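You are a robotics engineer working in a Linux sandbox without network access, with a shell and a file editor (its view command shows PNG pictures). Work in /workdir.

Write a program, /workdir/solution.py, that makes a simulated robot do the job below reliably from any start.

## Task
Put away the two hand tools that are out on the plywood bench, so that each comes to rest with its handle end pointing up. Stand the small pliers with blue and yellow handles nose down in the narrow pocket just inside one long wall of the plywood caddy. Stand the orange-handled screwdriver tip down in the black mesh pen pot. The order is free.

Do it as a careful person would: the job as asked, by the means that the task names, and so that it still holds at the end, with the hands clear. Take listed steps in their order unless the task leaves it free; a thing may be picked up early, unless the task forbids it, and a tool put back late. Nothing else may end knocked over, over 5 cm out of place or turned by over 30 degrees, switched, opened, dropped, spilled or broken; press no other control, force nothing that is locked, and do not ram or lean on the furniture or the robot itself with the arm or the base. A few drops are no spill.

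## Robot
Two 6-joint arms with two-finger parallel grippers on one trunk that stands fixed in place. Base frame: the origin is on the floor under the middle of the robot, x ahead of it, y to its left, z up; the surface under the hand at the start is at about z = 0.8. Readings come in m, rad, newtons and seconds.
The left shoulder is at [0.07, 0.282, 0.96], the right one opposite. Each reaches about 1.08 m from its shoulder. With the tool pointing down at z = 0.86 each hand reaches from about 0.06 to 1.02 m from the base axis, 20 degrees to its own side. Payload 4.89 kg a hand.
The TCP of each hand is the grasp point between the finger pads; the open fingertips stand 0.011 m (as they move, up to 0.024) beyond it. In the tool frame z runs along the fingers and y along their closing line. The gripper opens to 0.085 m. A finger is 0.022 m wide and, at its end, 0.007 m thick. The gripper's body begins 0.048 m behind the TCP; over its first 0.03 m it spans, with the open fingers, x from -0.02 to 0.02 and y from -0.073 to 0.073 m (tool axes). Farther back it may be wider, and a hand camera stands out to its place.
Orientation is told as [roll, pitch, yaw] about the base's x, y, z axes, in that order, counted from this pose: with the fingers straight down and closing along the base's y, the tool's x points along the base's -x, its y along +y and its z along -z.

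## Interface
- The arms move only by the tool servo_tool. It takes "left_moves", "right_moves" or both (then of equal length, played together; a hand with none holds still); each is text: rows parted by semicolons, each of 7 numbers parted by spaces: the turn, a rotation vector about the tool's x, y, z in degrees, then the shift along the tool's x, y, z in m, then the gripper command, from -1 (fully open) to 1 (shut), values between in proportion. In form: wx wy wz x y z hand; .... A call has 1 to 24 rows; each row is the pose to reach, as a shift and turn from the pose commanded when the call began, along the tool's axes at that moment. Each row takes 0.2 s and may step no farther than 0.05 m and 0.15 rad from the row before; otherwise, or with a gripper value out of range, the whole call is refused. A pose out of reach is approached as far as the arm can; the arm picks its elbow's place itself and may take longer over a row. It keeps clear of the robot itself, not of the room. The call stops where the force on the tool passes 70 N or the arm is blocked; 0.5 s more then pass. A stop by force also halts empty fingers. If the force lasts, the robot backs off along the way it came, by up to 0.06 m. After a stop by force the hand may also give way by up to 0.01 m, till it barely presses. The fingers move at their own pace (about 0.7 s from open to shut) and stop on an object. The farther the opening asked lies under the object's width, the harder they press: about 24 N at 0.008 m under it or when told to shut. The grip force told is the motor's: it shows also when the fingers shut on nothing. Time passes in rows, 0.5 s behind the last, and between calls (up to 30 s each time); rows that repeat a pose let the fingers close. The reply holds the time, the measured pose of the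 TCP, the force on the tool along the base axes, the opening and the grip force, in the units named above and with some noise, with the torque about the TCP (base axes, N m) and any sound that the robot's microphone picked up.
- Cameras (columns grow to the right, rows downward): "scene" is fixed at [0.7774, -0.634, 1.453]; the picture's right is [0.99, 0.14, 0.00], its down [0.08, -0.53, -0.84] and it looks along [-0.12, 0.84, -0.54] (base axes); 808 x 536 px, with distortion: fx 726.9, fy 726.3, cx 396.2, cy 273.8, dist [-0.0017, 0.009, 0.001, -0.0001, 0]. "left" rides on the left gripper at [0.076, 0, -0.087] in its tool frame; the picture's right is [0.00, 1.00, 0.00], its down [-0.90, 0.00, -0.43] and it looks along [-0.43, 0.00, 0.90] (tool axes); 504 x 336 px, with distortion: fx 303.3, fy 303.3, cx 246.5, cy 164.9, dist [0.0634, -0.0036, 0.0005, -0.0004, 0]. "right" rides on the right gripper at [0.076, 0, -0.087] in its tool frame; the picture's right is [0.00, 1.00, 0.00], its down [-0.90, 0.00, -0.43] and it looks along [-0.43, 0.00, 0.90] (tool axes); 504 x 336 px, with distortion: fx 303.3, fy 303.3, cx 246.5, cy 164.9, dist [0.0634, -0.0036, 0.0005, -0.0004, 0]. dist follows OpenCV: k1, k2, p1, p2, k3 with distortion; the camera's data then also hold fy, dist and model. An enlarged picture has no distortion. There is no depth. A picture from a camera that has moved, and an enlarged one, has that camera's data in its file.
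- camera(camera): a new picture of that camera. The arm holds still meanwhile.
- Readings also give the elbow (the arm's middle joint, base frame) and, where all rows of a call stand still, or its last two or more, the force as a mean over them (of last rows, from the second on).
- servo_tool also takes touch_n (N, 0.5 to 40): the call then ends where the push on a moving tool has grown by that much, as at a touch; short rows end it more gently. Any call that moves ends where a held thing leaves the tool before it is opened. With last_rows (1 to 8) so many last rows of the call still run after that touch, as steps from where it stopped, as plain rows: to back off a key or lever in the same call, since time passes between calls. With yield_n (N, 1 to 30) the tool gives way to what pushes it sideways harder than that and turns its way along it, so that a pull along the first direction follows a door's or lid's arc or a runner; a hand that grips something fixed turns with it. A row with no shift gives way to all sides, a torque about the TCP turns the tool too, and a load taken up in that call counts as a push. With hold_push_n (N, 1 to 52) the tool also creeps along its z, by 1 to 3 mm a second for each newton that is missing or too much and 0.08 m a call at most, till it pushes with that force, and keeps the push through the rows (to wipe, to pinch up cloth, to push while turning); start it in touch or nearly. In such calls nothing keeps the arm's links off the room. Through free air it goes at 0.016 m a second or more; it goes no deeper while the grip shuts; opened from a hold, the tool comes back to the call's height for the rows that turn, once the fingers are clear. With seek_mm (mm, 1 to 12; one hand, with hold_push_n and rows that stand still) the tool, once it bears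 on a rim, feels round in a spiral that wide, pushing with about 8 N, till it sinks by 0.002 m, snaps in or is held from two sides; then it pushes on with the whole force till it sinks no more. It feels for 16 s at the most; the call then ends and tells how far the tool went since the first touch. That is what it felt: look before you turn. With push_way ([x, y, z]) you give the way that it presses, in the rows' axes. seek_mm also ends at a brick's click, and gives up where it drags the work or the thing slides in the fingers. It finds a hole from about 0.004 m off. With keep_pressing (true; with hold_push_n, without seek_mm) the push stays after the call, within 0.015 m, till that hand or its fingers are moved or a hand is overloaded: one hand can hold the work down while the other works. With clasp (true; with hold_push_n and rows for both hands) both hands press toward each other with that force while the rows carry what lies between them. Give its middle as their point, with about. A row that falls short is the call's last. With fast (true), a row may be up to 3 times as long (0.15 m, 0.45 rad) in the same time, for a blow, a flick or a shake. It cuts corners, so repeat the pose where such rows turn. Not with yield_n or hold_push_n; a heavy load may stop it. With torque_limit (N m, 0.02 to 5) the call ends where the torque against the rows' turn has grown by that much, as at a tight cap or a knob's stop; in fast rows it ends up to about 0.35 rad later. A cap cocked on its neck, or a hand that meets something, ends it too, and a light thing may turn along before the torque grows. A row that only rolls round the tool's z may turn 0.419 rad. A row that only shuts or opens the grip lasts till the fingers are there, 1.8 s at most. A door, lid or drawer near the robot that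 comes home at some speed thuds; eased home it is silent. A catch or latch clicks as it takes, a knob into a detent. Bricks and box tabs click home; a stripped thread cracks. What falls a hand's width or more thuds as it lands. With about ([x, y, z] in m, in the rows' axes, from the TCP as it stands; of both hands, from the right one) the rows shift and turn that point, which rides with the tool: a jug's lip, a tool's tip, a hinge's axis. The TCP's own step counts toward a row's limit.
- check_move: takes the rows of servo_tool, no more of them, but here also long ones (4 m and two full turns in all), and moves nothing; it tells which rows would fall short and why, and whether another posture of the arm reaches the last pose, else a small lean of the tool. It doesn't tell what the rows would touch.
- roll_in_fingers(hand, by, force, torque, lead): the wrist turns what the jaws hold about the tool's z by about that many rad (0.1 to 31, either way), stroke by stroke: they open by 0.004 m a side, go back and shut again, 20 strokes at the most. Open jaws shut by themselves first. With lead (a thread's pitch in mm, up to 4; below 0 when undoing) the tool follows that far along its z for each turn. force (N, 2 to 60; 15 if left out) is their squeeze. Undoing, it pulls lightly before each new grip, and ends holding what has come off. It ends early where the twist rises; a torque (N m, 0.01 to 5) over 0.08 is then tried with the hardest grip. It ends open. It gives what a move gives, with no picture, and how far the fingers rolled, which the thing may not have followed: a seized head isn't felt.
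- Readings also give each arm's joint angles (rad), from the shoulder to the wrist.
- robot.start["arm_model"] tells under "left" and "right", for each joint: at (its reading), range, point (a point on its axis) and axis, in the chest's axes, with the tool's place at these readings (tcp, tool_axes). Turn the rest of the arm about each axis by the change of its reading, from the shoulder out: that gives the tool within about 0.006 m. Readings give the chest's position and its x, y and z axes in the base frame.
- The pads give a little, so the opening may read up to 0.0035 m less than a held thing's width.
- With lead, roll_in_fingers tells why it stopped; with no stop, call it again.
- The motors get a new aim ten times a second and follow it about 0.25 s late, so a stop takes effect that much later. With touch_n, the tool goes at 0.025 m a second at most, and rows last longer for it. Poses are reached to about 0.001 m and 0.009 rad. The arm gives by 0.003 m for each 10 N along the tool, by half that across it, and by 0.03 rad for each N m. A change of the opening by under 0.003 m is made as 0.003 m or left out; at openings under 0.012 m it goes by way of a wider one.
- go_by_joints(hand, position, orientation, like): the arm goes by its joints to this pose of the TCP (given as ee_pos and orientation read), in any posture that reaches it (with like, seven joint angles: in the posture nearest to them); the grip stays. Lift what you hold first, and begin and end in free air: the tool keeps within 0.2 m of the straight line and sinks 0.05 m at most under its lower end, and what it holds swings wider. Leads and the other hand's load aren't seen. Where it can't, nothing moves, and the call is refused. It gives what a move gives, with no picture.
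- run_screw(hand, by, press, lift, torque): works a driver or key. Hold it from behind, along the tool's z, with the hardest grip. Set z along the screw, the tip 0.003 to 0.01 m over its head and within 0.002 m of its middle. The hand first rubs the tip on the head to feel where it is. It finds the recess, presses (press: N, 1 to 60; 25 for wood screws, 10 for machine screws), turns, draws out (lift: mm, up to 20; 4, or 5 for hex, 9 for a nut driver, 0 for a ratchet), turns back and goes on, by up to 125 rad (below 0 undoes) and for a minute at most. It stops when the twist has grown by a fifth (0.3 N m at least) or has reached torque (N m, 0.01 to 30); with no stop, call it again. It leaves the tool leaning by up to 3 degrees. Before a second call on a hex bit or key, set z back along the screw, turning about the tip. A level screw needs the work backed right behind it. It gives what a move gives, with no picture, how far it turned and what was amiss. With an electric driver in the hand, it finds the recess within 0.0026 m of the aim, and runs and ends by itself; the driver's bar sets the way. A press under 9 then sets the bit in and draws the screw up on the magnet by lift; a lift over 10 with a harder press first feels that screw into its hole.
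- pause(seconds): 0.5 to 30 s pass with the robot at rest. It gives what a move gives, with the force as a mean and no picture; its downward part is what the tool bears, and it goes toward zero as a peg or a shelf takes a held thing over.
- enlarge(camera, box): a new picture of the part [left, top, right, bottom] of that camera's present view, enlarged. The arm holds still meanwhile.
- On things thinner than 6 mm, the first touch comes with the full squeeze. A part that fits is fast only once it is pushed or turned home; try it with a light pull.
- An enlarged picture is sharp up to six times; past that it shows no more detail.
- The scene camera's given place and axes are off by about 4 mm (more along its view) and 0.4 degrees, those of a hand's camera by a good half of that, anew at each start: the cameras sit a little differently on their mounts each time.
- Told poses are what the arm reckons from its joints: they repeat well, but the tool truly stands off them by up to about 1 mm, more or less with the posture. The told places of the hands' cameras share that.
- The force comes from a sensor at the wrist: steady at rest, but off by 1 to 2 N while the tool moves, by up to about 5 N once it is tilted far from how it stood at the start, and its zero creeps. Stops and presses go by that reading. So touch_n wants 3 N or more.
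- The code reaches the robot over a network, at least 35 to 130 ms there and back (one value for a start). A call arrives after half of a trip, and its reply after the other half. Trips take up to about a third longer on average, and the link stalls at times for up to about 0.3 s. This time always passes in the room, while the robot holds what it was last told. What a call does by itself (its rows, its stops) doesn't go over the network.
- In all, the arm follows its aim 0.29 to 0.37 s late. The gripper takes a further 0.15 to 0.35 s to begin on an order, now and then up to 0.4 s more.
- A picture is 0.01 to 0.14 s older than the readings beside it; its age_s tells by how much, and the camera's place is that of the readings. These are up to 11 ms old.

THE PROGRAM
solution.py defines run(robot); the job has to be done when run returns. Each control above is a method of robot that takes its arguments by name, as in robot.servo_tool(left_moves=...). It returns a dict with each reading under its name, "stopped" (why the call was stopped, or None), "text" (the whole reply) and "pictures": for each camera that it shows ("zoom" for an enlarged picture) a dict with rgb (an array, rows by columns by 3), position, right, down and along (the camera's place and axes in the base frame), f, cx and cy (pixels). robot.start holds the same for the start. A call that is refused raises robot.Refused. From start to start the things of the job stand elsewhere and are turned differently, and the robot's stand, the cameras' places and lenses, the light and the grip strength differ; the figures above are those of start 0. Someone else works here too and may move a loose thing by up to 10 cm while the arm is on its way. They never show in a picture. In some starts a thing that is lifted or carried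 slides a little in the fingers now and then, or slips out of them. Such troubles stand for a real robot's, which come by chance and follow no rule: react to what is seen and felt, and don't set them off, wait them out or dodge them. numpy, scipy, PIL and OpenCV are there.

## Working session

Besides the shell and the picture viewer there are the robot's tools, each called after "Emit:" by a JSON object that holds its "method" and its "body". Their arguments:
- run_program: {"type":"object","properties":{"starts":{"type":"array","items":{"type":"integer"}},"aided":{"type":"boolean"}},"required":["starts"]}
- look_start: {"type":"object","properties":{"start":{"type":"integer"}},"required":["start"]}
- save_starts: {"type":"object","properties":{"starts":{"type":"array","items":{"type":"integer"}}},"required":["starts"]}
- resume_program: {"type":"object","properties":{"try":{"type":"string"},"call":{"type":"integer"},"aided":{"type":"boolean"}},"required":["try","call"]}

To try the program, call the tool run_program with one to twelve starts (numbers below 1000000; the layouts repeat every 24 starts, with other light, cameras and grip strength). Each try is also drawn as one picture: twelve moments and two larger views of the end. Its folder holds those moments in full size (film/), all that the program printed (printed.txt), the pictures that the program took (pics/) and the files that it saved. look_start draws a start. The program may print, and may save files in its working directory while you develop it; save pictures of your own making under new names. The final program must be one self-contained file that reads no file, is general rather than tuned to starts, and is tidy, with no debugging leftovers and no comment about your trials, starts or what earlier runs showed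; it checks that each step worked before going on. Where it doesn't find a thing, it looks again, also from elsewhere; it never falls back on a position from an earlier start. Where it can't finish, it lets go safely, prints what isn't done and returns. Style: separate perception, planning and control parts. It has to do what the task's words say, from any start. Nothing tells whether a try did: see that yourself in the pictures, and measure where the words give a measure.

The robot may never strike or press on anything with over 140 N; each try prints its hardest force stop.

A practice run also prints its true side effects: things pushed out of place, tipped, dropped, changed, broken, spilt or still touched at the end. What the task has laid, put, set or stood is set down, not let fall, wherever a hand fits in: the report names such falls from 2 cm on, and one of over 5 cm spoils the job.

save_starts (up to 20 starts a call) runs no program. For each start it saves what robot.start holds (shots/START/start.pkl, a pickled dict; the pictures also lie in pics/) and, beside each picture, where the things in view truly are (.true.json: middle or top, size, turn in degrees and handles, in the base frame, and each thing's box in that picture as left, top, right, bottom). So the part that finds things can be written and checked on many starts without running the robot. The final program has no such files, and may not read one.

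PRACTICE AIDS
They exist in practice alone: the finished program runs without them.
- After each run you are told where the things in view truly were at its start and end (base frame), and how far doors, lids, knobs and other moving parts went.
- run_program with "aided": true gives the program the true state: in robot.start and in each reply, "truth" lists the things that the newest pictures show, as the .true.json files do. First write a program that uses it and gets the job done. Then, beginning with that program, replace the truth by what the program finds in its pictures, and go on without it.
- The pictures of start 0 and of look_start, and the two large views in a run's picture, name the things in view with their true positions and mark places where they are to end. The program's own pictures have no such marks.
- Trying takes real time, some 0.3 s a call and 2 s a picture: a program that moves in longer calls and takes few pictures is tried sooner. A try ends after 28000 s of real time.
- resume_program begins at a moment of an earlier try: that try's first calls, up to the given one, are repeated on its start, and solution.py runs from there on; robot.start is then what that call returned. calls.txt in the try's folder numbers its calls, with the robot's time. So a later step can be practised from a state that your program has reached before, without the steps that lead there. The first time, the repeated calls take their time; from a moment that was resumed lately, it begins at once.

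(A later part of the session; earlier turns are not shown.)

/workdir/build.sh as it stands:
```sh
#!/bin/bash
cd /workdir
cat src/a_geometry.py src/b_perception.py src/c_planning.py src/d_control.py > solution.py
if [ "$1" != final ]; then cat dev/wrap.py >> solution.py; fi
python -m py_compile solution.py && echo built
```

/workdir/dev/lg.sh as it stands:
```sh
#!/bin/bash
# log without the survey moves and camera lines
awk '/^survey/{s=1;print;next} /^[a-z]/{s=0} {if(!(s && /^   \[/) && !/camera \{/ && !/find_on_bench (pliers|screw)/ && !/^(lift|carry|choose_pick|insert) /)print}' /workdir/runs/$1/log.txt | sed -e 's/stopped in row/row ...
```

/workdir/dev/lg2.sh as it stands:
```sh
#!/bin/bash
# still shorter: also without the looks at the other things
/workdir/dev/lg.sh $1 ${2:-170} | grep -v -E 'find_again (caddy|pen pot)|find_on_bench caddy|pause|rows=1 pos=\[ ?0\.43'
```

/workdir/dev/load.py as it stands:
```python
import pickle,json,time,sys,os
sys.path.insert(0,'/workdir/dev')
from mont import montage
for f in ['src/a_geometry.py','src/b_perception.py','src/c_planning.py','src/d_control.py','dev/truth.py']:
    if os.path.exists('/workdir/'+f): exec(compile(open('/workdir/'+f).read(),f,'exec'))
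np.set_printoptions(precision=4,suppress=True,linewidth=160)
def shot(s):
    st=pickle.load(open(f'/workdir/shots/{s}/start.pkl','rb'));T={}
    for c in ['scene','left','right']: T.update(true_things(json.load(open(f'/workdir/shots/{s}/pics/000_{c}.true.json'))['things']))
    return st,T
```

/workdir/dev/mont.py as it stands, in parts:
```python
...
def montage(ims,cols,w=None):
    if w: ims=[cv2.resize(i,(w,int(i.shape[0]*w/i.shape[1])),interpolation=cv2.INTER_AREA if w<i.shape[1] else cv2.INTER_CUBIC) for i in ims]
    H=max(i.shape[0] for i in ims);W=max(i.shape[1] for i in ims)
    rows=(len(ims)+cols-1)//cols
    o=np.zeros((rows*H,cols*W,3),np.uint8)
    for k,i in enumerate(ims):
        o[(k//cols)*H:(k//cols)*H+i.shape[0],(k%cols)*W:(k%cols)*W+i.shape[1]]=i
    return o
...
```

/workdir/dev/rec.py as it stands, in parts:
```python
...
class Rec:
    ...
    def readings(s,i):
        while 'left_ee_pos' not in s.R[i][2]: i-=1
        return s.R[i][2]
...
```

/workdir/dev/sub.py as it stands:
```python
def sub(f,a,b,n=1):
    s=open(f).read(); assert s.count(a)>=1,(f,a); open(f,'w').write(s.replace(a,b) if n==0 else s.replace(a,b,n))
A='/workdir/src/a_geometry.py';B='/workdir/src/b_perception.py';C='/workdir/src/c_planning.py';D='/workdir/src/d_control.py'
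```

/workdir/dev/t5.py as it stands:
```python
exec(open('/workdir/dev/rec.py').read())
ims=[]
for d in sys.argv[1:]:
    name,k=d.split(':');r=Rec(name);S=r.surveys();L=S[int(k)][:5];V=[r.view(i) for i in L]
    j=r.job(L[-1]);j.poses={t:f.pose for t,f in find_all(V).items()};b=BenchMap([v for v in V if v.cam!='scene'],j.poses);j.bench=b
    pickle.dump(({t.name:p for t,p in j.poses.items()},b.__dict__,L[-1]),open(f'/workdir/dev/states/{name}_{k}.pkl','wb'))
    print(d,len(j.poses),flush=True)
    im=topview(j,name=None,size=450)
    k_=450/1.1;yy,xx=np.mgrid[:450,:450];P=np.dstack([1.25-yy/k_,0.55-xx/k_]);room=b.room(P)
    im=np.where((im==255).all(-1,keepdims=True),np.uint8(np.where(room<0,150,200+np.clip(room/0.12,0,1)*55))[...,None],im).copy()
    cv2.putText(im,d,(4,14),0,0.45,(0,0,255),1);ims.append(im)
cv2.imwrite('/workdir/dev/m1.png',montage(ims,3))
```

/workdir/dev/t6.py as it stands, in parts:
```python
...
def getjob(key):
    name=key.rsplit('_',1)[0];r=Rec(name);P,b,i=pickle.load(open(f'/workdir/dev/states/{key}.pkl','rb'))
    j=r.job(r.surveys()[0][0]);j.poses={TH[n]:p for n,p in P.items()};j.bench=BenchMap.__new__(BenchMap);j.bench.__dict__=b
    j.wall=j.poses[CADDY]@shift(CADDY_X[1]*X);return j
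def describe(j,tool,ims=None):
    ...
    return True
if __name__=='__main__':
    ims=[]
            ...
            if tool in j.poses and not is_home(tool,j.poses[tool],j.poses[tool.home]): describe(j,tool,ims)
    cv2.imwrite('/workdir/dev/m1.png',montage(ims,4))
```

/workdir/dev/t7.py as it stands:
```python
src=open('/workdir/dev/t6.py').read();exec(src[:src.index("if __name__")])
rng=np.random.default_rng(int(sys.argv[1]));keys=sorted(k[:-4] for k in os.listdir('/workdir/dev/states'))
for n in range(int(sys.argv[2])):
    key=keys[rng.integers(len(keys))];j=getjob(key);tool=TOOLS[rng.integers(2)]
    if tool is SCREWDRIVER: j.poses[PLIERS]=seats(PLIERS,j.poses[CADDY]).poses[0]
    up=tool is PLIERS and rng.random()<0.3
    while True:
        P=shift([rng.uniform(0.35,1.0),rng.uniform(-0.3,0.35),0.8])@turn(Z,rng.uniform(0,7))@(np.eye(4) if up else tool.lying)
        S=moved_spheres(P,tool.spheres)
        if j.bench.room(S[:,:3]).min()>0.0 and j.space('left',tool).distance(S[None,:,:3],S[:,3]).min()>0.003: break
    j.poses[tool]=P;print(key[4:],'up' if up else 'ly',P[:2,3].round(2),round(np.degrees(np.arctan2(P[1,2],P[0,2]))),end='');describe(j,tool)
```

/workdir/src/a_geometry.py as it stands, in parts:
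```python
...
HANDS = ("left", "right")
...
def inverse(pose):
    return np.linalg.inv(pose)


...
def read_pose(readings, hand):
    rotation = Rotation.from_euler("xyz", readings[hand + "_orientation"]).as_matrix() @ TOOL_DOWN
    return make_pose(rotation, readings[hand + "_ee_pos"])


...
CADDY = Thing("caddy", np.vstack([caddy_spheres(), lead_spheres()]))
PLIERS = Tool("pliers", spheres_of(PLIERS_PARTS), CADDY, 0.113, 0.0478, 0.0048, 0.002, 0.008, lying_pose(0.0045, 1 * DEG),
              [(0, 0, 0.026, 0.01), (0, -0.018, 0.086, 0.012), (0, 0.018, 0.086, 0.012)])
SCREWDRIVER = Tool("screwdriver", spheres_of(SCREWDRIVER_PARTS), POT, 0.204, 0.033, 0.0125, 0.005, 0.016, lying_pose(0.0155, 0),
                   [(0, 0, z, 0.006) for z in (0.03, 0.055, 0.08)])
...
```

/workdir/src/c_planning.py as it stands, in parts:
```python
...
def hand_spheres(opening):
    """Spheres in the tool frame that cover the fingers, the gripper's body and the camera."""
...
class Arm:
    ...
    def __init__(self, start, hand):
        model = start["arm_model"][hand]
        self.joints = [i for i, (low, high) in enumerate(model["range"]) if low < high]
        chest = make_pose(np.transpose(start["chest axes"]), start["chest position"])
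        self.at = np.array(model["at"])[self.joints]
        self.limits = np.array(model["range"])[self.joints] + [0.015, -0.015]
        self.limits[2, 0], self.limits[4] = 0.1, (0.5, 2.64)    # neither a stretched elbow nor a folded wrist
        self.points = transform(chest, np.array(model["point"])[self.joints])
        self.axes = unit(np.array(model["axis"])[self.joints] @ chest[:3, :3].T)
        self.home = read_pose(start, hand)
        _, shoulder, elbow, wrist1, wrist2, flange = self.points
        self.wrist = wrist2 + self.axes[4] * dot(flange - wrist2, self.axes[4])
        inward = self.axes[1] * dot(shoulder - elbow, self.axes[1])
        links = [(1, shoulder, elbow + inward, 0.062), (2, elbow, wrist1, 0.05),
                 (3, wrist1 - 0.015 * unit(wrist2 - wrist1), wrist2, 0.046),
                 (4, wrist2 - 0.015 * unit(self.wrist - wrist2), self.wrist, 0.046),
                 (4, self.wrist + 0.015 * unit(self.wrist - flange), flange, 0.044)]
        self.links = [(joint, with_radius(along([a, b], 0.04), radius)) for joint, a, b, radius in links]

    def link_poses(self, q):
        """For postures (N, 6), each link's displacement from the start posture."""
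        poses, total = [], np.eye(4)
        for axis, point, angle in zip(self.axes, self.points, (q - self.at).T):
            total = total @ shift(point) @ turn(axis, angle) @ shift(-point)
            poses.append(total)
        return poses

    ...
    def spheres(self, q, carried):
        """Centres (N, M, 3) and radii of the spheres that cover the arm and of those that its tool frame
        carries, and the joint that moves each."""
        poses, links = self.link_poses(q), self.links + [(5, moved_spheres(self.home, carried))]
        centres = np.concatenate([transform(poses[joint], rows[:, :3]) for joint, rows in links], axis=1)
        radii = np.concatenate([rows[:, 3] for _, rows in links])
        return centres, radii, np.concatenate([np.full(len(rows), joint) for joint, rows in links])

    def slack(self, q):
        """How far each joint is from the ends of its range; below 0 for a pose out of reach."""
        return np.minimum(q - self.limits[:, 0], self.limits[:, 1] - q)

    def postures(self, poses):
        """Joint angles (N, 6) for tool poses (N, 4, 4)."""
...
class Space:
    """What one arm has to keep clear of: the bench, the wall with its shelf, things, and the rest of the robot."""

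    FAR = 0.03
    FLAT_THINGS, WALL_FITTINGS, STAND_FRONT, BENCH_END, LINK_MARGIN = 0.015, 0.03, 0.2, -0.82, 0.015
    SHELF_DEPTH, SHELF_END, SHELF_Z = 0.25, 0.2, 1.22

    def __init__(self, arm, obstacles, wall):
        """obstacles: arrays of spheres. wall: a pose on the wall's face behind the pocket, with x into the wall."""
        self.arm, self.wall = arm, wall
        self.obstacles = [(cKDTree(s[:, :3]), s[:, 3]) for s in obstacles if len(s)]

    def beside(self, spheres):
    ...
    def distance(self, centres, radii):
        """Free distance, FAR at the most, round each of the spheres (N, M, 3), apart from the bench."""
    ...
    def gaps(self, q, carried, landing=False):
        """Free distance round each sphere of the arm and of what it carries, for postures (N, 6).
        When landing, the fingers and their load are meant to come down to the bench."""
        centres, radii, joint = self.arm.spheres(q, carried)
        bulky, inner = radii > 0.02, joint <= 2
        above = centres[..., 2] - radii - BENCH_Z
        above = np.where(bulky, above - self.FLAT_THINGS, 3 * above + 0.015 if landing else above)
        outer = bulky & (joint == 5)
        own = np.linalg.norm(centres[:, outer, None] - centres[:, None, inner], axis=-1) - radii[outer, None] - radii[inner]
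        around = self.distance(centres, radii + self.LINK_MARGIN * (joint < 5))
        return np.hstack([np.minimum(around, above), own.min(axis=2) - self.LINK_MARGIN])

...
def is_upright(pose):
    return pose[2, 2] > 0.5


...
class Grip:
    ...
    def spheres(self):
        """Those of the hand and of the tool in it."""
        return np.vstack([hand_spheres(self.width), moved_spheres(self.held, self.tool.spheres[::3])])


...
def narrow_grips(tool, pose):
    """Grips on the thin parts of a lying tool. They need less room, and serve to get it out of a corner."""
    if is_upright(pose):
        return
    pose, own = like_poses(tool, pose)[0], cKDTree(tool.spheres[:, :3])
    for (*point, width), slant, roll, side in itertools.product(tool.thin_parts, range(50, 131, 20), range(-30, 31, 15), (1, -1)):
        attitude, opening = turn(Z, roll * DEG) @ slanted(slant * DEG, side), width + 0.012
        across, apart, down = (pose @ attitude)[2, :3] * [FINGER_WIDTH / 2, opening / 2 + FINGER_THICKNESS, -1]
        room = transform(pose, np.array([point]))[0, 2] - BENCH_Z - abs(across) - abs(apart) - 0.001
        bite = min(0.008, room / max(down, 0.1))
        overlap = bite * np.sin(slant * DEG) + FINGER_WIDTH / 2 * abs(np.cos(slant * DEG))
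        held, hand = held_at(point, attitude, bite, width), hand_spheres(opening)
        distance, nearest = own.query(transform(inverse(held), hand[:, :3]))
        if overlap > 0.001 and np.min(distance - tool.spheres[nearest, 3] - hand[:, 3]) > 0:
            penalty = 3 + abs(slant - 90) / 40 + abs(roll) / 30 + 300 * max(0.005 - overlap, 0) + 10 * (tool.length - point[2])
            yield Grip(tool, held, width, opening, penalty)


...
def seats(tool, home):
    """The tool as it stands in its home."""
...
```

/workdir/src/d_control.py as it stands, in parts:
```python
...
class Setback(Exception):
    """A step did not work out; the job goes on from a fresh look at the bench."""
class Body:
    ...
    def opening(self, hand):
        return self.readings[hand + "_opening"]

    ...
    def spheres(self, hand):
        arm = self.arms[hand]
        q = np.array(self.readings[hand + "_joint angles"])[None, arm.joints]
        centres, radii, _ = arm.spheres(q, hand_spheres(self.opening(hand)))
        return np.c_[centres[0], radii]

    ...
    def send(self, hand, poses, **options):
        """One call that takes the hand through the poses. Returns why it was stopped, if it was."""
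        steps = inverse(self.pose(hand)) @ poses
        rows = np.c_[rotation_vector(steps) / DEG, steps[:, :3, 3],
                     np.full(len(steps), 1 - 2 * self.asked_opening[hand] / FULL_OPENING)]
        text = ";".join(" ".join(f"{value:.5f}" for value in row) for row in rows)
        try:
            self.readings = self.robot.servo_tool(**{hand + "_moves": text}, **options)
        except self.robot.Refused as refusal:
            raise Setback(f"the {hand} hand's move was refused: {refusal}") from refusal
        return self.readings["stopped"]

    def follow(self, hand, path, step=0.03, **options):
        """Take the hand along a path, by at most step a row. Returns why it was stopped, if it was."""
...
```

```bash
cd /workdir && ls runs | tail -3 && dev/lg2.sh 016_start52 150 | grep -v -E 'find_tool|find_on_bench|find_again' | head -120
```

```text
015_start58
016_start52
017_start57
survey []
 no pick
 pick right cost=7.18 pen=5.74 open=0.018 w=0.006 grip=[-0.0142 -0.0038 0.0677] z[0.74 0.198 0.643] y[-0.259 0.966 0. ] (1.8s)
take [] screwdriver
 [11] t=233.0 right rows=24 pos=[0.7905 0.0527 0.914 ] open=0.0179 F=[-0.2, -2.1, 0.7] 
 [12] t=234.1 right rows=4 pos=[0.8293 0.0688 0.8837] open=0.0179 F=[0.2, -1.5, 0.3] 
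 [16] t=235.7 right rows=4 pos=[0.8303 0.0689 0.8834] open=0.0179 F=[-0.1, -1.3, 0.0] 
 SETBACK in take: the right hand's move ended early: it fell short of its goal
recover []
 [18] t=238.5 right rows=8 pos=[0.8257 0.0724 0.8987] open=0.0179 F=[0.0, -1.7, 0.4] 
survey []
 no pick
 pick right cost=7.45 pen=5.99 open=0.018 w=0.006 grip=[-0.0142 -0.0038 0.0427] z[0.74 0.198 0.643] y[-0.259 0.966 0. ] (1.8s)
take [] screwdriver
 [32] t=280.4 right rows=24 pos=[0.7828 0.0746 0.9123] open=0.0185 F=[0.0, -1.9, 0.9] 
 [33] t=281.6 right rows=4 pos=[0.8155 0.0895 0.889 ] open=0.0185 F=[0.4, -2.1, 0.4] 
 SETBACK in take: the right hand's move ended early: it fell short of its goal
recover []
 [35] t=284.4 right rows=8 pos=[0.8104 0.0929 0.9047] open=0.0185 F=[-1.1, -2.0, 0.4] 
survey []
 no pick
 pick right cost=7.72 pen=6.24 open=0.018 w=0.006 grip=[-0.0142 -0.0038 0.0177] z[0.74 0.198 0.643] y[-0.259 0.966 0. ] (1.9s)
take [] screwdriver
 [49] t=326.6 right rows=24 pos=[0.777 0.0955 0.914 ] open=0.0179 F=[-1.0, -1.2, 0.8] 
 [50] t=327.7 right rows=4 pos=[0.8003 0.1084 0.8968] open=0.0179 F=[-0.3, -1.7, 1.3] 
 SETBACK in take: the right hand's move ended early: it fell short of its goal
recover []
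 [52] t=330.6 right rows=8 pos=[0.7951 0.1122 0.9127] open=0.0179 F=[-0.2, -1.2, 0.5] 
survey []
 no pick
 pick right cost=7.94 pen=6.24 open=0.018 w=0.006 grip=[-0.0155 -0.0089 0.065 ] z[0.663 0.383 0.643] y[-0.5 0.866 0. ] (2.0s)
take [] screwdriver
 [66] t=371.8 right rows=24 pos=[0.7999 0.0577 0.8913] open=0.0179 F=[0.2, -1.2, 0.4] 
 [67] t=373.1 right rows=3 pos=[0.8232 0.0713 0.8815] open=0.0179 F=[-0.8, -1.2, 1.2] 
 [71] t=375.1 right rows=3 pos=[0.8286 0.0717 0.8816] open=0.0179 F=[-1.0, -1.7, 0.5] 
 [72] t=379.0 right rows=16 pos=[0.846 0.0566 0.8307] open=0.0179 F=[-0.4, -1.8, 1.1] 
 [76] t=381.7 right rows=1 pos=[0.846 0.0566 0.8306] open=0.006 F=[-0.1, -1.2, 0.8] 
 [77] t=384.4 right rows=10 pos=[0.8464 0.0566 0.9004] open=0.006 F=[0.3, -0.5, -0.1] 
lay_down ['right']
 route clear=True gap=0.005 q0=[0.23 0.96 0.96 2.46 1.71 2.33] q1=[ 0.77 0.82 1.05 1.39 1.27 -0.53]
 [78] t=388.5 right rows=24 pos=[0.5388 0.008 0.8959] open=0.0 F=[-1.6, 1.1, 0.4] stop=row 17: the held thing left the tool
 SETBACK in carry: the right hand's move ended early: row 17: the held thing left the tool
survey []
 no pick (1.0s)
 pick left cost=1.10 pen=0.30 open=0.058 w=0.033 grip=[-0.0131 -0. 0.1611] z[ 0.906 -0. -0.423] y[ 0. -1. 0.] (3.7s)
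take [] screwdriver
 [91] t=428.8 left rows=21 pos=[0.653 0.0285 0.8826] open=0.0585 F=[-0.5, 0.5, 0.9] 
 [95] t=430.7 left rows=3 pos=[0.6565 0.0262 0.8818] open=0.0585 F=[-0.5, 0.9, 0.9] 
 [96] t=434.6 left rows=16 pos=[0.6444 0.0225 0.8294] open=0.0585 F=[0.1, 0.4, 0.9] 
 [100] t=436.7 left rows=1 pos=[0.6445 0.0225 0.8297] open=0.0335 F=[-1.0, 0.5, 4.0] 
 [101] t=438.0 left rows=6 pos=[0.6443 0.0228 0.8597] open=0.0 F=[-0.6, 0.8, 0.1] stop=row 5: the held thing left the tool
 SETBACK in lift: the left hand's move ended early: row 5: the held thing left the tool
 SETBACK in take: the left hand's move ended early: row 5: the held thing left the tool
recover []
 [103] t=441.9 left rows=8 pos=[0.6545 0.0251 0.9087] open=0.0 F=[-0.8, 0.4, 0.1] 
survey []
 no pick (1.0s)
 pick left cost=1.32 pen=0.63 open=0.058 w=0.033 grip=[-0.0128 -0. 0.1638] z[ 0.819 -0. -0.574] y[ 0. -1. 0.] (3.6s)
take [] screwdriver
 [116] t=483.7 left rows=21 pos=[0.6616 0.0285 0.8808] open=0.058 F=[-1.0, 0.6, 0.6] 
 [120] t=485.6 left rows=3 pos=[0.6645 0.027 0.8806] open=0.058 F=[-1.2, 0.9, 0.7] 
 [121] t=489.5 left rows=16 pos=[0.6493 0.0227 0.8282] open=0.058 F=[-0.9, 0.5, 0.8] 
 [125] t=492.5 left rows=1 pos=[0.6494 0.0227 0.8284] open=0.0335 F=[-0.7, 0.6, 1.4] 
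 [126] t=494.4 left rows=6 pos=[0.6492 0.0229 0.8583] open=0.0335 F=[-1.3, 0.3, -0.3] 
lay_down ['left']
 route clear=True gap=0.023 q0=[ 0.6 0.63 1.64 2.21 1.49 -1.51] q1=[0.43 0.63 1.66 2.37 1.52 0.23]
 [127] t=498.9 left rows=21 pos=[0.4587 0.0903 0.8785] open=0.0 F=[-2.2, 1.8, 1.8] stop=row 18: the held thing left the tool
 SETBACK in carry: the left hand's move ended early: row 18: the held thing left the tool
survey []
 pick right cost=7.80 pen=3.43 open=0.058 w=0.033 grip=[-0.0127 0. 0.1366] z[0.966 0. 0.259] y[ 0. 1. -0.] (1.1s)
take [] screwdriver
 [140] t=535.6 right rows=22 pos=[0.4691 0.0256 0.8819] open=0.0585 F=[-0.2, 0.7, 0.3] 
 [144] t=537.7 right rows=3 pos=[0.4705 0.0226 0.8829] open=0.0585 F=[-0.2, 0.6, -0.5] 
 [145] t=541.6 right rows=16 pos=[0.4678 0.0301 0.8286] open=0.0585 F=[-0.8, 0.9, 0.0] 
 [149] t=544.5 right rows=1 pos=[0.4679 0.0302 0.8286] open=0.0328 F=[-1.2, 0.4, -0.2] 
 [150] t=546.4 right rows=6 pos=[0.4677 0.0302 0.8578] open=0.0328 F=[-0.6, 0.6, -0.9] 
 find_in_hand screwdriver: sup=0.85 ext=0.33 [ 0.5191 -0.0978 0.8405] z[-0.374 0.927 0.019] y[-0.928 -0.373 -0.016]
 route clear=True gap=0.004 q0=[ 0.97 0.76 1.5 2.11 1.79 -0.16] q1=[0.3 0.59 1.2 2.87 1.45 0.75]
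 [152] t=551.4 right rows=20 pos=[ 0.7558 -0.0944 1.0576] open=0.032 F=[-2.0, -0.3, -0.1] 
 carried to 17
 find_in_hand screwdriver: sup=0.49 ext=1.28 [ 0.7442 -0.0965 0.9193] z[0.171 0.084 0.982] y[-0.471 0.882 0.007] (1.1s)
 [156] t=557.2 right rows=18 pos=[ 0.7536 -0.0943 0.9856] open=0.032 F=[-1.0, -0.5, -0.2] 
 find_in_hand screwdriver: sup=0.52 ext=1.24 [ 0.7399 -0.0961 0.8461] z[0.186 0.082 0.979] y[-0.414 0.91 0.002] (1.1s)
 [160] t=561.5 right rows=24 pos=[ 0.756 -0.0956 0.9854] open=0.032 F=[-1.6, -0.3, -0.4] stop=row 12: the arm was blocked (forearm on something outsid
 [161] t=563.0 right rows=4 pos=[ 0.757 -0.0959 0.991 ] open=0.032 F=[-1.7, 0.0, -0.6] 
 find_in_hand screwdriver: sup=0.54 ext=1.23 [ 0.7448 -0.0957 0.8502] z[0.176 0.071 0.982] y[-0.395 0.918 0.004] (1.0s)
 [165] t=568.7 right rows=24 pos=[ 0.7568 -0.0964 0.9939] open=0.032 F=[-1.7, -0.1, -0.5] stop=row 15: the arm was blocked (forearm on something outsi
 [166] t=570.2 right rows=4 pos=[ 0.7569 -0.0962 1.0019] open=0.032 F=[-1.2, -0.1, -0.2] 
 find_in_hand screwdriver: sup=0.50 ext=1.25 [ 0.7435 -0.098 0.8636] z[0.177 0.094 0.98 ] y[-0.582 0.812 0.027] (1.0s)
 [170] t=574.1 right rows=9 pos=[ 0.7552 -0.0938 0.9858] open=0.032 F=[-1.4, -0.1, 0.4] 
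 find_in_hand screwdriver: sup=0.54 ext=1.21 [ 0.741 -0.0973 0.8478] z[0.196 0.088 0.977] y[-0.448 0.894 0.009]
 [174] t=577.8 right rows=24 pos=[ 0.7563 -0.0949 0.9888] open=0.032 F=[-1.8, -0.7, -0.1] stop=row 10: the arm was blocked (forearm on something outsi
 [175] t=579.3 right rows=4 pos=[ 0.7562 -0.0954 0.994 ] open=0.032 F=[-1.6, -1.3, -0.6] 
 find_in_hand screwdriver: sup=0.52 ext=1.24 [ 0.7448 -0.0985 0.8542] z[0.178 0.078 0.981] y[-0.429 0.903 0.006] (1.0s)
 [179] t=582.5 right rows=5 pos=[ 0.755 -0.0922 0.9874] open=0.032 F=[-2.1, -0.9, 0.8] 
 find_in_hand screwdriver: sup=0.52 ext=1.26 [ 0.7432 -0.0959 0.8514] z[0.184 0.076 0.98 ] y[-0.417 0.909 0.008] (1.2s)
 [183] t=586.7 right rows=24 pos=[ 0.7545 -0.0918 0.9878] open=0.032 F=[-1.3, -1.8, -0.3] stop=row 11: the arm was blocked (forearm on something outsi
 [184] t=588.2 right rows=4 pos=[ 0.7548 -0.0924 0.993 ] open=0.032 F=[-1.2, -0.9, -0.5] 
 find_in_hand screwdriver: sup=0.52 ext=1.26 [ 0.7444 -0.0971 0.8559] z[0.175 0.08 0.981] y[-0.445 0.896 0.006] (1.0s)
 [188] t=591.2 right rows=5 pos=[ 0.7542 -0.0907 0.9857] open=0.032 F=[-0.7, -0.5, 0.2] 
 find_in_hand screwdriver: sup=0.52 ext=1.22 [ 0.74 -0.0966 0.8484] z[0.198 0.086 0.976] y[-0.44 0.898 0.01 ] (1.0s)
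 [192] t=594.5 right rows=24 pos=[ 0.754 -0.0923 0.9895] open=0.032 F=[-1.8, -1.3, 0.3] stop=row 7: the arm was blocked (forearm on something outside)
 [193] t=596.0 right rows=4 pos=[ 0.7546 -0.0934 0.9956] open=0.032 F=[-1.1, -0.9, -1.0] 
 find_in_hand screwdriver: sup=0.54 ext=1.24 [ 0.7433 -0.0995 0.8578] z[0.177 0.083 0.981] y[-0.451 0.893 0.006] (1.0s)
 [197] t=599.3 right rows=6 pos=[ 0.7538 -0.0887 0.9893] open=0.032 F=[-1.0, -1.1, -0.1] 
 find_in_hand screwdriver: sup=0.52 ext=1.22 [ 0.7426 -0.0953 0.852 ] z[0.178 0.081 0.981] y[-0.459 0.888 0.01 ] (1.1s)
 [201] t=603.5 right rows=24 pos=[ 0.7549 -0.0891 0.9877] open=0.032 F=[-0.8, -0.8, -0.6] stop=row 11: the arm was blocked (forearm on something outsi
 [202] t=605.0 right rows=4 pos=[ 0.7553 -0.0901 0.9935] open=0.032 F=[-1.2, -0.5, -0.7] 
 find_in_hand screwdriver: sup=0.52 ext=1.24 [ 0.7423 -0.0979 0.8566] z[0.19 0.083 0.978] y[-0.447 0.895 0.011] (1.0s)
 [206] t=608.1 right rows=5 pos=[ 0.7549 -0.0889 0.9862] open=0.032 F=[-1.3, -1.4, 0.0] 
 find_in_hand screwdriver: sup=0.52 ext=1.25 [ 0.7436 -0.0964 0.8492] z[0.181 0.075 0.981] y[-0.436 0.9 0.011] (1.1s)
 [210] t=612.8 right rows=24 pos=[ 0.7536 -0.0862 0.9819] open=0.032 F=[-0.8, -1.0, 0.1] stop=row 14: the arm was blocked (forearm on something outsid
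 [211] t=614.3 right rows=4 pos=[ 0.755 -0.0886 0.9874] open=0.032 F=[-1.7, -1.4, 0.0] 
 find_in_hand screwdriver: sup=0.51 ext=1.24 [ 0.7429 -0.0976 0.8485] z[0.183 0.084 0.979] y[-0.463 0.886 0.011] (1.0s)
 [215] t=619.9 right rows=24 pos=[ 0.7539 -0.0881 0.9939] open=0.032 F=[-1.0, -1.0, -0.6] stop=row 15: the arm was blocked (forearm on something outsi
 [216] t=621.4 right rows=4 pos=[ 0.7539 -0.0881 1.002 ] open=0.032 F=[-1.0, -1.7, -0.8] 
 SETBACK in insert: the screwdriver would not go into the pen pot
recover []
 [218] t=625.3 right rows=8 pos=[ 0.7584 -0.0864 1.0518] open=0.0312 F=[-1.5, -1.4, 0.1] 
lay_down ['right']
```

```bash
cd /workdir && python - <<'E'
exec(open('/workdir/dev/rec.py').read())
r=Rec('016_start52');s=r.start
for h in HANDS:
    m=s['arm_model'][h];print(h,np.round(m['at'],3),s[h+'_joint angles'],np.round(m['tcp'],4),s[h+'_ee_pos'],s['chest position'])
for i in (16,33,50,156,160,165):
    R=r.R[i][2];arm=r.arms['right'];q=np.array(R['right_joint angles'])[arm.joints]
    print(i,q,arm.postures(read_pose(R,'right')[None])[0].round(3),arm.slack(q).round(2),R['right_elbow'])
    c,rad,j=arm.spheres(q[None],hand_spheres(0.03))
    for k in (2,3,4): print('   link',k,'lowest',c[0][j==k][np.argmin(c[0][j==k,2])],rad[j==k][0])
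print(r.R[16][2]['text'][:900]);print(r.R[160][2]['text'][:700])
print(np.round(s['arm_model']['right']['range'],3))
E
```

```text
left [0.051 0.093 0.    1.482 1.576 1.57  0.051] [-0.504, -0.545, 0.0, 1.897, 1.484, 1.07, -1.295] [0.5841 0.2587 0.1793] [0.4345, 0.3406, 1.2112] [0.0002, 0.0001, 0.9601]
right [0.218 0.051 0.    1.45  1.501 1.57  0.218] [-0.508, -0.552, 0.0, 1.902, 1.491, 1.066, -1.29] [ 0.5315 -0.1782  0.2098] [0.4339, -0.3407, 1.2117] [0.0002, 0.0001, 0.9601]
16 [0.599 1.422 0.052 1.482 2.314 1.953] [0.252 1.072 0.69  2.038 1.737 2.331] [ 2.35  0.52 -0.05  2.62  0.33  1.09] [0.403, -0.1781, 1.023]
   link 2 lowest [ 0.4035 -0.1771  1.0231] 0.05
   link 3 lowest [0.7341 0.0305 1.061 ] 0.046
   link 4 lowest [0.7753 0.1486 0.9882] 0.046
33 [0.625 1.395 0.093 1.497 2.306 1.946] [0.278 1.069 0.681 2.02  1.73  2.328] [ 2.33  0.54 -0.01  2.63  0.33  1.09] [0.395, -0.1698, 1.035]
   link 2 lowest [ 0.3955 -0.1693  1.0344] 0.05
   link 3 lowest [0.721  0.0471 1.0668] 0.046
   link 4 lowest [0.7589 0.1667 0.9936] 0.046
50 [0.653 1.414 0.031 1.449 2.313 1.941] [0.306 1.066 0.662 1.992 1.739 2.323] [ 2.3   0.53 -0.07  2.59  0.33  1.1 ] [0.389, -0.1601, 1.0258]
   link 2 lowest [ 0.3894 -0.1592  1.0265] 0.05
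   link 3 lowest [0.7073 0.0651 1.0756] 0.046
   link 4 lowest [0.7419 0.1852 1.0024] 0.046
156 [ 0.22   0.887  1.775  4.253  1.435 -0.007] [0.314 0.653 1.287 3.009 1.538 0.79 ] [2.73 1.05 1.07 0.5  0.94 3.03] [0.38, -0.3421, 1.2291]
   link 2 lowest [ 0.5567 -0.3017  0.8809] 0.05
   link 3 lowest [ 0.56   -0.3163  0.8809] 0.046
   link 4 lowest [ 0.5293 -0.1777  0.866 ] 0.046
160 [ 0.216  0.897  1.765  4.262  1.431 -0.012] [0.313 0.655 1.288 3.02  1.539 0.786] [2.74 1.04 1.08 0.49 0.93 3.03] [0.3829, -0.342, 1.2251]
   link 2 lowest [ 0.5598 -0.3031  0.8776] 0.05
   link 3 lowest [ 0.563  -0.3177  0.8776] 0.046
   link 4 lowest [ 0.533  -0.1789  0.8627] 0.046
165 [ 0.211  0.873  1.772  4.239  1.419 -0.016] [0.311 0.649 1.272 2.993 1.531 0.777] [2.74 1.07 1.08 0.51 0.92 3.02] [0.3771, -0.345, 1.2331]
   link 2 lowest [ 0.5598 -0.3057  0.8886] 0.05
   link 3 lowest [ 0.563  -0.3204  0.8886] 0.046
   link 4 lowest [ 0.5336 -0.1814  0.8737] 0.046
t: 235.7
left_ee_pos: [0.4335, 0.3396, 1.212]
left_orientation: [-0.004, -0.516, -0.819]
left_contact_force: [-1.8, 1.0, 0.8]
left_torque: [-0.07, -0.21, 0.05]
left_opening: 0.0853
left_grip_force: 0.0
left_joint angles: [-0.501, -0.548, 0.0, 1.897, 1.487, 1.072, -1.285]
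left_elbow: [-0.131, 0.3079, 1.323]
right_ee_pos: [0.8303, 0.0689, 0.8834]
right_orientation: [0.339, -0.675, -1.476]
right_contact_force: [-0.1, -1.3, 0.0]
right_torque: [0.11, -0.01, 0.1]
right_opening: 0.0179
right_grip_force: 0.0
right_joint angles: [0.599, 1.422, 0.0, 0.052, 1.482, 2.314, 1.953]
right_elbow: [0.403, -0.1781, 1.023]
right hand out of reach, approached as far as the arm can: row 1 (row 1: joint 3 at its end (1 is at the shoulder); short by 0.005 m and 0.017 rad)
right joints allow a turn about the tool's z of: [1.047, -4.887]
chest position: [0.0001, 0.0001, 0.9601]
chest axes: [[1.0, 0.0, 0.0001], [0
t: 561.5
left_ee_pos: [0.4334, 0.3409, 1.2122]
left_orientation: [0.0, -0.518, -0.82]
left_contact_force: [-1.8, 1.6, 1.8]
left_torque: [-0.08, -0.11, 0.01]
left_opening: 0.0853
left_grip_force: 0.0
left_joint angles: [-0.504, -0.548, 0.0, 1.899, 1.489, 1.07, -1.288]
left_elbow: [-0.13, 0.3071, 1.323]
right_ee_pos: [0.756, -0.0956, 0.9854]
right_orientation: [-2.646, -1.538, 3.0]
right_contact_force: [-1.6, -0.3, -0.4]
right_torque: [0.0, 0.19, -0.01]
right_opening: 0.032
right_grip_force: 38.3
right_joint angles: [0.216, 0.897, 0.0, 1.765, 4.262, 1.431, -0.012]
right_elbow: [0.3829, -0.342, 1.2251]
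right joints allow a turn about the tool's z of: [2.967, -2.967]
the right forearm leant on s
[[-2.967  2.967]
 [-1.658  1.955]
 [ 0.     0.   ]
 [ 0.035  2.862]
 [-1.152  4.765]
 [-2.967  2.967]
 [-3.054  3.054]]
```

```bash
cd /workdir && cat > dev/tmp.py <<'E'
exec(open('/workdir/dev/sub.py').read())
sub(C,'''        self.home = read_pose(start, hand)
''','''        self.home = inverse(self.link_poses(self.posture(start))[-1][0]) @ read_pose(start, hand)
''')
sub(C,'''        model = start["arm_model"][hand]
        self.joints''','''        self.hand, model = hand, start["arm_model"][hand]
        self.joints''')
sub(C,'''    def link_poses(self, q):
        """For postures (N, 6), each link's displacement from the start posture."""''','''    def posture(self, readings):
        return np.array(readings[self.hand + "_joint angles"])[None, self.joints]

    def link_poses(self, q):
        """For postures (N, 6), each link's displacement from the model's posture."""''')
sub(C,'(2, elbow, wrist1, 0.05)','(2, elbow, wrist1, 0.058)')
sub(C,'''        bulky, inner = radii > 0.02, joint <= 2
''','''        radii = radii + self.LINK_MARGIN * (joint < 5)
        bulky, inner = radii > 0.02, joint <= 2
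''')
sub(C,'''        around = self.distance(centres, radii + self.LINK_MARGIN * (joint < 5))
        return np.hstack([np.minimum(around, above), own.min(axis=2) - self.LINK_MARGIN])''','''        return np.hstack([np.minimum(self.distance(centres, radii), above), own.min(axis=2)])''')
sub(C,'0.015, 0.03, 0.2, -0.82, 0.015','0.015, 0.03, 0.2, -0.82, 0.012')
sub(D,'''        q = np.array(self.readings[hand + "_joint angles"])[None, arm.joints]
        centres, radii, _ = arm.spheres(q, hand_spheres(self.opening(hand)))''','''        centres, radii, _ = arm.spheres(arm.posture(self.readings), hand_spheres(self.opening(hand)))''')
sub(D,'''            raise Setback(f"the {hand} hand's move was refused: {refusal}") from refusal
''','''            raise Setback(f"the {hand} hand's move was refused: {refusal}") from refusal
        if "blocked" in (self.readings["stopped"] or ""):
            raise Setback(f"the {hand} arm ran into something")
''')
E
python dev/tmp.py && ./build.sh && python - <<'E'
exec(open('/workdir/dev/rec.py').read())
r=Rec('016_start52');print(r.R[160][2]['text'][-900:])
for i in (16,156):
    R=r.R[i][2];arm=r.arms['right'];print(arm.posture(R),arm.postures(read_pose(R,'right')[None]).round(3))
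E
rm dev/states/009*; (python dev/t5.py $(for s in 26 30 32 34 36 37 38 40 41 42 44 47; do echo 014_start$s:0; done) > /dev/null & python dev/t5.py $(for s in 48 49 50 52 53 54 55 56 57 58; do echo 015_start$s:0; done) >/dev/null; wait); ls dev/states | wc -l
```

```text
built
torque: [-0.08, -0.11, 0.01]
left_opening: 0.0853
left_grip_force: 0.0
left_joint angles: [-0.504, -0.548, 0.0, 1.899, 1.489, 1.07, -1.288]
left_elbow: [-0.13, 0.3071, 1.323]
right_ee_pos: [0.756, -0.0956, 0.9854]
right_orientation: [-2.646, -1.538, 3.0]
right_contact_force: [-1.6, -0.3, -0.4]
right_torque: [0.0, 0.19, -0.01]
right_opening: 0.032
right_grip_force: 38.3
right_joint angles: [0.216, 0.897, 0.0, 1.765, 4.262, 1.431, -0.012]
right_elbow: [0.3829, -0.342, 1.2251]
right joints allow a turn about the tool's z of: [2.967, -2.967]
the right forearm leant on something, up to 81 N
chest position: [-0.0006, -0.0, 0.96]
chest axes: [[1.0, 0.0, 0.0007], [0.0, 1.0, -0.0002], [-0.0007, 0.0002, 1.0]]
hardest press of base, trunk or arm so far: 57 N
stops so far: 1
stopped in row 12 (right hand): the arm was blocked (forearm on something outside); the commanded pose is now the measured one
[[0.599 1.422 0.052 1.482 2.314 1.953]] [[0.598 1.395 0.107 1.512 2.314 1.952]]
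[[ 0.22   0.887  1.775  4.253  1.435 -0.007]] [[ 0.219  0.886  1.777  4.255  1.436 -0.007]]
25
```

```bash
cd /workdir && sed -i 's/(2, elbow, wrist1, 0.058)/(2, elbow, wrist1, 0.062)/' src/c_planning.py && ./build.sh && K=($(ls dev/states | sed 's/.pkl//')); (python dev/t6.py ${K[@]:0:12} > /tmp/a.txt & python dev/t6.py ${K[@]:12} > /tmp/b.txt; wait); cat /tmp/a.txt /tmp/b.txt | awk '/^0/{n=substr($1,10);next}{print n,$0}' | sed 's/  */ /g'
```

```text
built
26_0 pliers direct left sl 42 roll -0 top 1 z 0.103 op 0.073 c 2.2 free 30 (1s) gap 13 zmax 0.96 back True
26_0 screwd direct left sl 75 roll 0 top 0 z 0.158 op 0.058 c 2.7 free 17 (2s) gap 26 zmax 1.03 back True
30_0 pliers direct left sl 42 roll -0 top 1 z 0.103 op 0.073 c 2.5 free 23 (1s) gap 13 zmax 0.96 back True
30_0 screwd direct left sl 65 roll -0 top 1 z 0.161 op 0.058 c 1.4 free 29 (2s) gap 17 zmax 1.02 back True
32_0 pliers direct left sl 42 roll -0 top 1 z 0.103 op 0.073 c 2.4 free 27 (1s) gap 13 zmax 0.96 back True
32_0 screwd direct right sl 65 roll -0 top 1 z 0.161 op 0.058 c 1.4 free 29 (2s) gap 27 zmax 1.04 back True
34_0 pliers direct right sl 42 roll -0 top 1 z 0.103 op 0.073 c 4.1 free 15 (1s) gap 13 zmax 0.96 back True
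34_0 screwd direct left sl 65 roll -0 top 1 z 0.161 op 0.058 c 1.3 free 29 (2s) gap 27 zmax 1.04 back True
36_0 pliers direct left sl 42 roll -0 top 1 z 0.103 op 0.073 c 2.3 free 16 (1s) gap 13 zmax 1.00 back True
36_0 screwd direct left sl 75 roll -0 top 1 z 0.158 op 0.058 c 3.6 free 5 (1s) gap 17 zmax 1.04 back True
37_0 pliers direct left sl 42 roll -0 top 1 z 0.103 op 0.073 c 2.7 free 21 (1s) gap 13 zmax 0.96 back True
37_0 screwd direct left sl 65 roll -0 top 1 z 0.161 op 0.058 c 1.1 free 21 (2s) gap 27 zmax 1.03 back True
38_0 pliers direct left sl 42 roll -0 top 1 z 0.103 op 0.073 c 2.4 free 30 (1s) gap 13 zmax 1.01 back True
38_0 screwd direct left sl 75 roll 0 top 0 z 0.158 op 0.058 c 2.9 free 24 (2s) gap 27 zmax 1.03 back True
40_0 pliers direct right sl 42 roll -0 top 1 z 0.103 op 0.073 c 2.6 free 27 (1s) gap 13 zmax 0.96 back True
40_0 screwd direct right sl 65 roll -0 top 1 z 0.161 op 0.058 c 1.0 free 29 (2s) gap 27 zmax 1.03 back True
41_0 pliers direct left sl 42 roll -0 top 1 z 0.103 op 0.073 c 2.6 free 16 (1s) gap 13 zmax 0.96 back True
41_0 screwd direct left sl 65 roll -0 top 1 z 0.161 op 0.058 c 1.3 free 25 (2s) gap 27 zmax 1.03 back True
42_0 pliers direct left sl 42 roll -0 top 1 z 0.103 op 0.073 c 4.2 free 30 (1s) gap 13 zmax 0.98 back True
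42_0 screwd direct right sl 65 roll -0 top 1 z 0.161 op 0.058 c 1.4 free 29 (2s) gap 27 zmax 1.04 back True
44_0 pliers direct left sl 42 roll -0 top 1 z 0.103 op 0.073 c 2.7 free 30 (1s) gap 13 zmax 1.01 back True
44_0 screwd spare left sl 90 roll 0 top 0 z 0.080 op 0.018 c 4.3 free 28 (6s) gap 28 zmax 0.86 back True
47_0 pliers direct left sl 42 roll -0 top 1 z 0.103 op 0.073 c 2.7 free 30 (1s) gap 13 zmax 0.99 back True
47_0 screwd direct right sl 65 roll -0 top 1 z 0.161 op 0.058 c 1.4 free 29 (2s) gap 27 zmax 1.04 back True
48_0 pliers direct left sl 42 roll -0 top 1 z 0.103 op 0.073 c 2.7 free 30 (1s) gap 13 zmax 0.96 back True
48_0 screwd direct left sl 65 roll -0 top 1 z 0.161 op 0.058 c 1.6 free 22 (2s) gap 26 zmax 1.03 back True
49_0 pliers direct left sl 42 roll -0 top 1 z 0.103 op 0.073 c 4.2 free 15 (1s) gap 13 zmax 0.96 back True
49_0 screwd direct left sl 85 roll -0 top 1 z 0.141 op 0.058 c 2.9 free 13 (1s) gap 18 zmax 1.05 back True
50_0 pliers direct left sl 42 roll -0 top 1 z 0.103 op 0.073 c 2.1 free 30 (1s) gap 13 zmax 0.96 back True
50_0 screwd direct left sl 75 roll 0 top 0 z 0.158 op 0.058 c 2.7 free 18 (1s) gap 26 zmax 1.03 back True
51_0 pliers direct right sl 42 roll -0 top 1 z 0.103 op 0.073 c 2.7 free 24 (1s) gap 13 zmax 0.99 back True
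51_0 screwd direct right sl 65 roll -0 top 1 z 0.161 op 0.058 c 1.3 free 15 (2s) gap 27 zmax 1.03 back True
52_-1 screwd spare left sl 90 roll 15 top 0 z 0.055 op 0.018 c 5.4 free 21 (4s) gap -1 zmax 0.92 back True
52_0 pliers direct right sl 42 roll -0 top 1 z 0.103 op 0.073 c 2.9 free 30 (1s) gap 13 zmax 0.96 back True
52_0 screwd direct right sl 85 roll -0 top 1 z 0.156 op 0.058 c 2.3 free 15 (2s) gap 17 zmax 1.05 back True
53_0 pliers direct left sl 50 roll -0 top 1 z 0.102 op 0.073 c 3.5 free 15 (1s) gap 13 zmax 1.00 back True
53_0 screwd direct right sl 85 roll 0 top 0 z 0.141 op 0.058 c 4.0 free 26 (1s) gap 27 zmax 1.04 back True
54_0 pliers direct left sl 42 roll -0 top 1 z 0.103 op 0.073 c 2.5 free 23 (1s) gap 13 zmax 0.96 back True
54_0 screwd direct right sl 65 roll -0 top 1 z 0.161 op 0.058 c 1.4 free 29 (2s) gap 27 zmax 1.02 back True
55_0 pliers direct right sl 42 roll -0 top 1 z 0.103 op 0.073 c 2.8 free 24 (1s) gap 13 zmax 0.96 back True
55_0 screwd direct left sl 65 roll -0 top 1 z 0.161 op 0.058 c 1.4 free 29 (2s) gap 27 zmax 1.03 back True
56_0 pliers direct left sl 42 roll -0 top 1 z 0.103 op 0.073 c 2.4 free 28 (1s) gap 13 zmax 0.96 back True
56_0 screwd direct right sl 65 roll -0 top 1 z 0.161 op 0.058 c 1.4 free 29 (2s) gap 27 zmax 1.03 back True
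57_-1 screwd spare right sl 90 roll 0 top 0 z 0.030 op 0.018 c 4.9 free 16 (5s) gap -2 zmax 0.89 back True
57_0 pliers direct left sl 42 roll -0 top 1 z 0.103 op 0.073 c 3.4 free 8 (1s) gap 13 zmax 0.96 back True
57_0 screwd direct left sl 65 roll -0 top 1 z 0.161 op 0.058 c 1.2 free 29 (2s) gap 27 zmax 1.05 back True
58_0 pliers direct right sl 42 roll -0 top 1 z 0.103 op 0.073 c 4.1 free 16 (1s) gap 13 zmax 0.96 back True
58_0 screwd direct left sl 65 roll -0 top 1 z 0.161 op 0.058 c 1.3 free 29 (2s) gap 27 zmax 1.04 back True
```

```bash
cd /workdir && sed -i 's/penalty = 3 + abs(slant - 90)/penalty = 5 + abs(slant - 90)/' src/c_planning.py && ./build.sh && grep -E ' pick |no pick' runs/014_start44/log.txt | cut -c1-140; cat > dev/tmp.py <<'E'
src=open('/workdir/dev/t6.py').read();exec(src[:src.index("if __name__")])
j=getjob('014_start44_0');ims=[]
describe(j,SCREWDRIVER,ims)
j.poses[PLIERS]=seats(PLIERS,j.poses[CADDY]).poses[0]
describe(j,SCREWDRIVER,ims)
cv2.imwrite('/workdir/dev/m1.png',montage(ims,2))
E
python dev/tmp.py; cat dev/t7.py >/dev/null; (python dev/t7.py 1 22 > /tmp/a.txt & python dev/t7.py 2 22 > /tmp/b.txt; wait); cat /tmp/a.txt /tmp/b.txt | sed 's/  */ /g' | grep -v direct
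```

```text
built
  pick left cost=2.73 pen=0.00 open=0.073 grip=[-0.0084  0.      0.1033] z[ 0.669  0.    -0.743] y[ 0. -1.  0.] (1.1s)
  pick right cost=0.97 pen=0.30 open=0.058 grip=[-0.0131  0.      0.1611] z[ 0.906  0.    -0.423] y[ 0. -1.  0.] (2.1s)
  pick left cost=1.19 pen=0.30 open=0.058 grip=[-0.0131  0.      0.1611] z[ 0.906  0.    -0.423] y[ 0. -1.  0.] (2.2s)
   screwd spare  left  sl  90 roll 0 top 0 z 0.080 op 0.018 c 6.3 free 28 (6s) gap 28 zmax 0.86 back True
   screwd direct right sl  65 roll -0 top 1 z 0.161 op 0.058 c 1.0 free 29 (2s) gap 27 zmax 1.04 back True
start47_0 ly [0.91 0.27] -171 pliers spare left sl 83 roll -0 top 1 z 0.088 op 0.073 c 1.1 free 21 (2s) gap 9 zmax 0.87 back True
start30_0 ly [0.65 0.08] -23 pliers spare right sl 98 roll -0 top 1 z 0.083 op 0.073 c 2.2 free 15 (2s) gap 14 zmax 0.85 back True
start57_-1 ly [ 0.86 -0.11] -52 screwd spare right sl 105 roll 0 top 0 z 0.137 op 0.058 c 5.5 free 7 (3s) gap 5 zmax 0.91 back True
start55_0 up [ 0.88 -0.24] 0 pliers NONE
start26_0 ly [0.72 0.2 ] 26 pliers spare left sl 93 roll -0 top 1 z 0.085 op 0.073 c 2.2 free 14 (2s) gap 29 zmax 0.86 back True
start55_0 ly [ 0.87 -0.27] 32 pliers spare right sl 93 roll -0 top 1 z 0.085 op 0.073 c 1.7 free 20 (1s) gap 29 zmax 0.94 back True
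start49_0 ly [ 0.96 -0.14] -103 pliers spare right sl 68 roll -0 top 1 z 0.089 op 0.073 c 0.4 free 24 (1s) gap 29 zmax 0.94 back True
start51_0 ly [0.76 0.15] -2 pliers spare left sl 78 roll -0 top 1 z 0.090 op 0.073 c 3.6 free 6 (2s) gap 23 zmax 0.85 back True
```

```bash
cd /workdir && cat > dev/tmp.py <<'E'
exec(open('/workdir/dev/sub.py').read())
sub(C,'''    """Grips on the thin parts of a lying tool. They need less room, and serve to get it out of a corner."""
    if is_upright(pose):
        return
''','''    """Grips on the thin parts of a tool. They need less room, and serve to get it out of a corner."""
''')
sub(C,'range(50, 131, 20), range(-30, 31, 15)','range(30, 131, 20), range(-30, 31, 15)')
E
python dev/tmp.py && ./build.sh
```

```text
built
```

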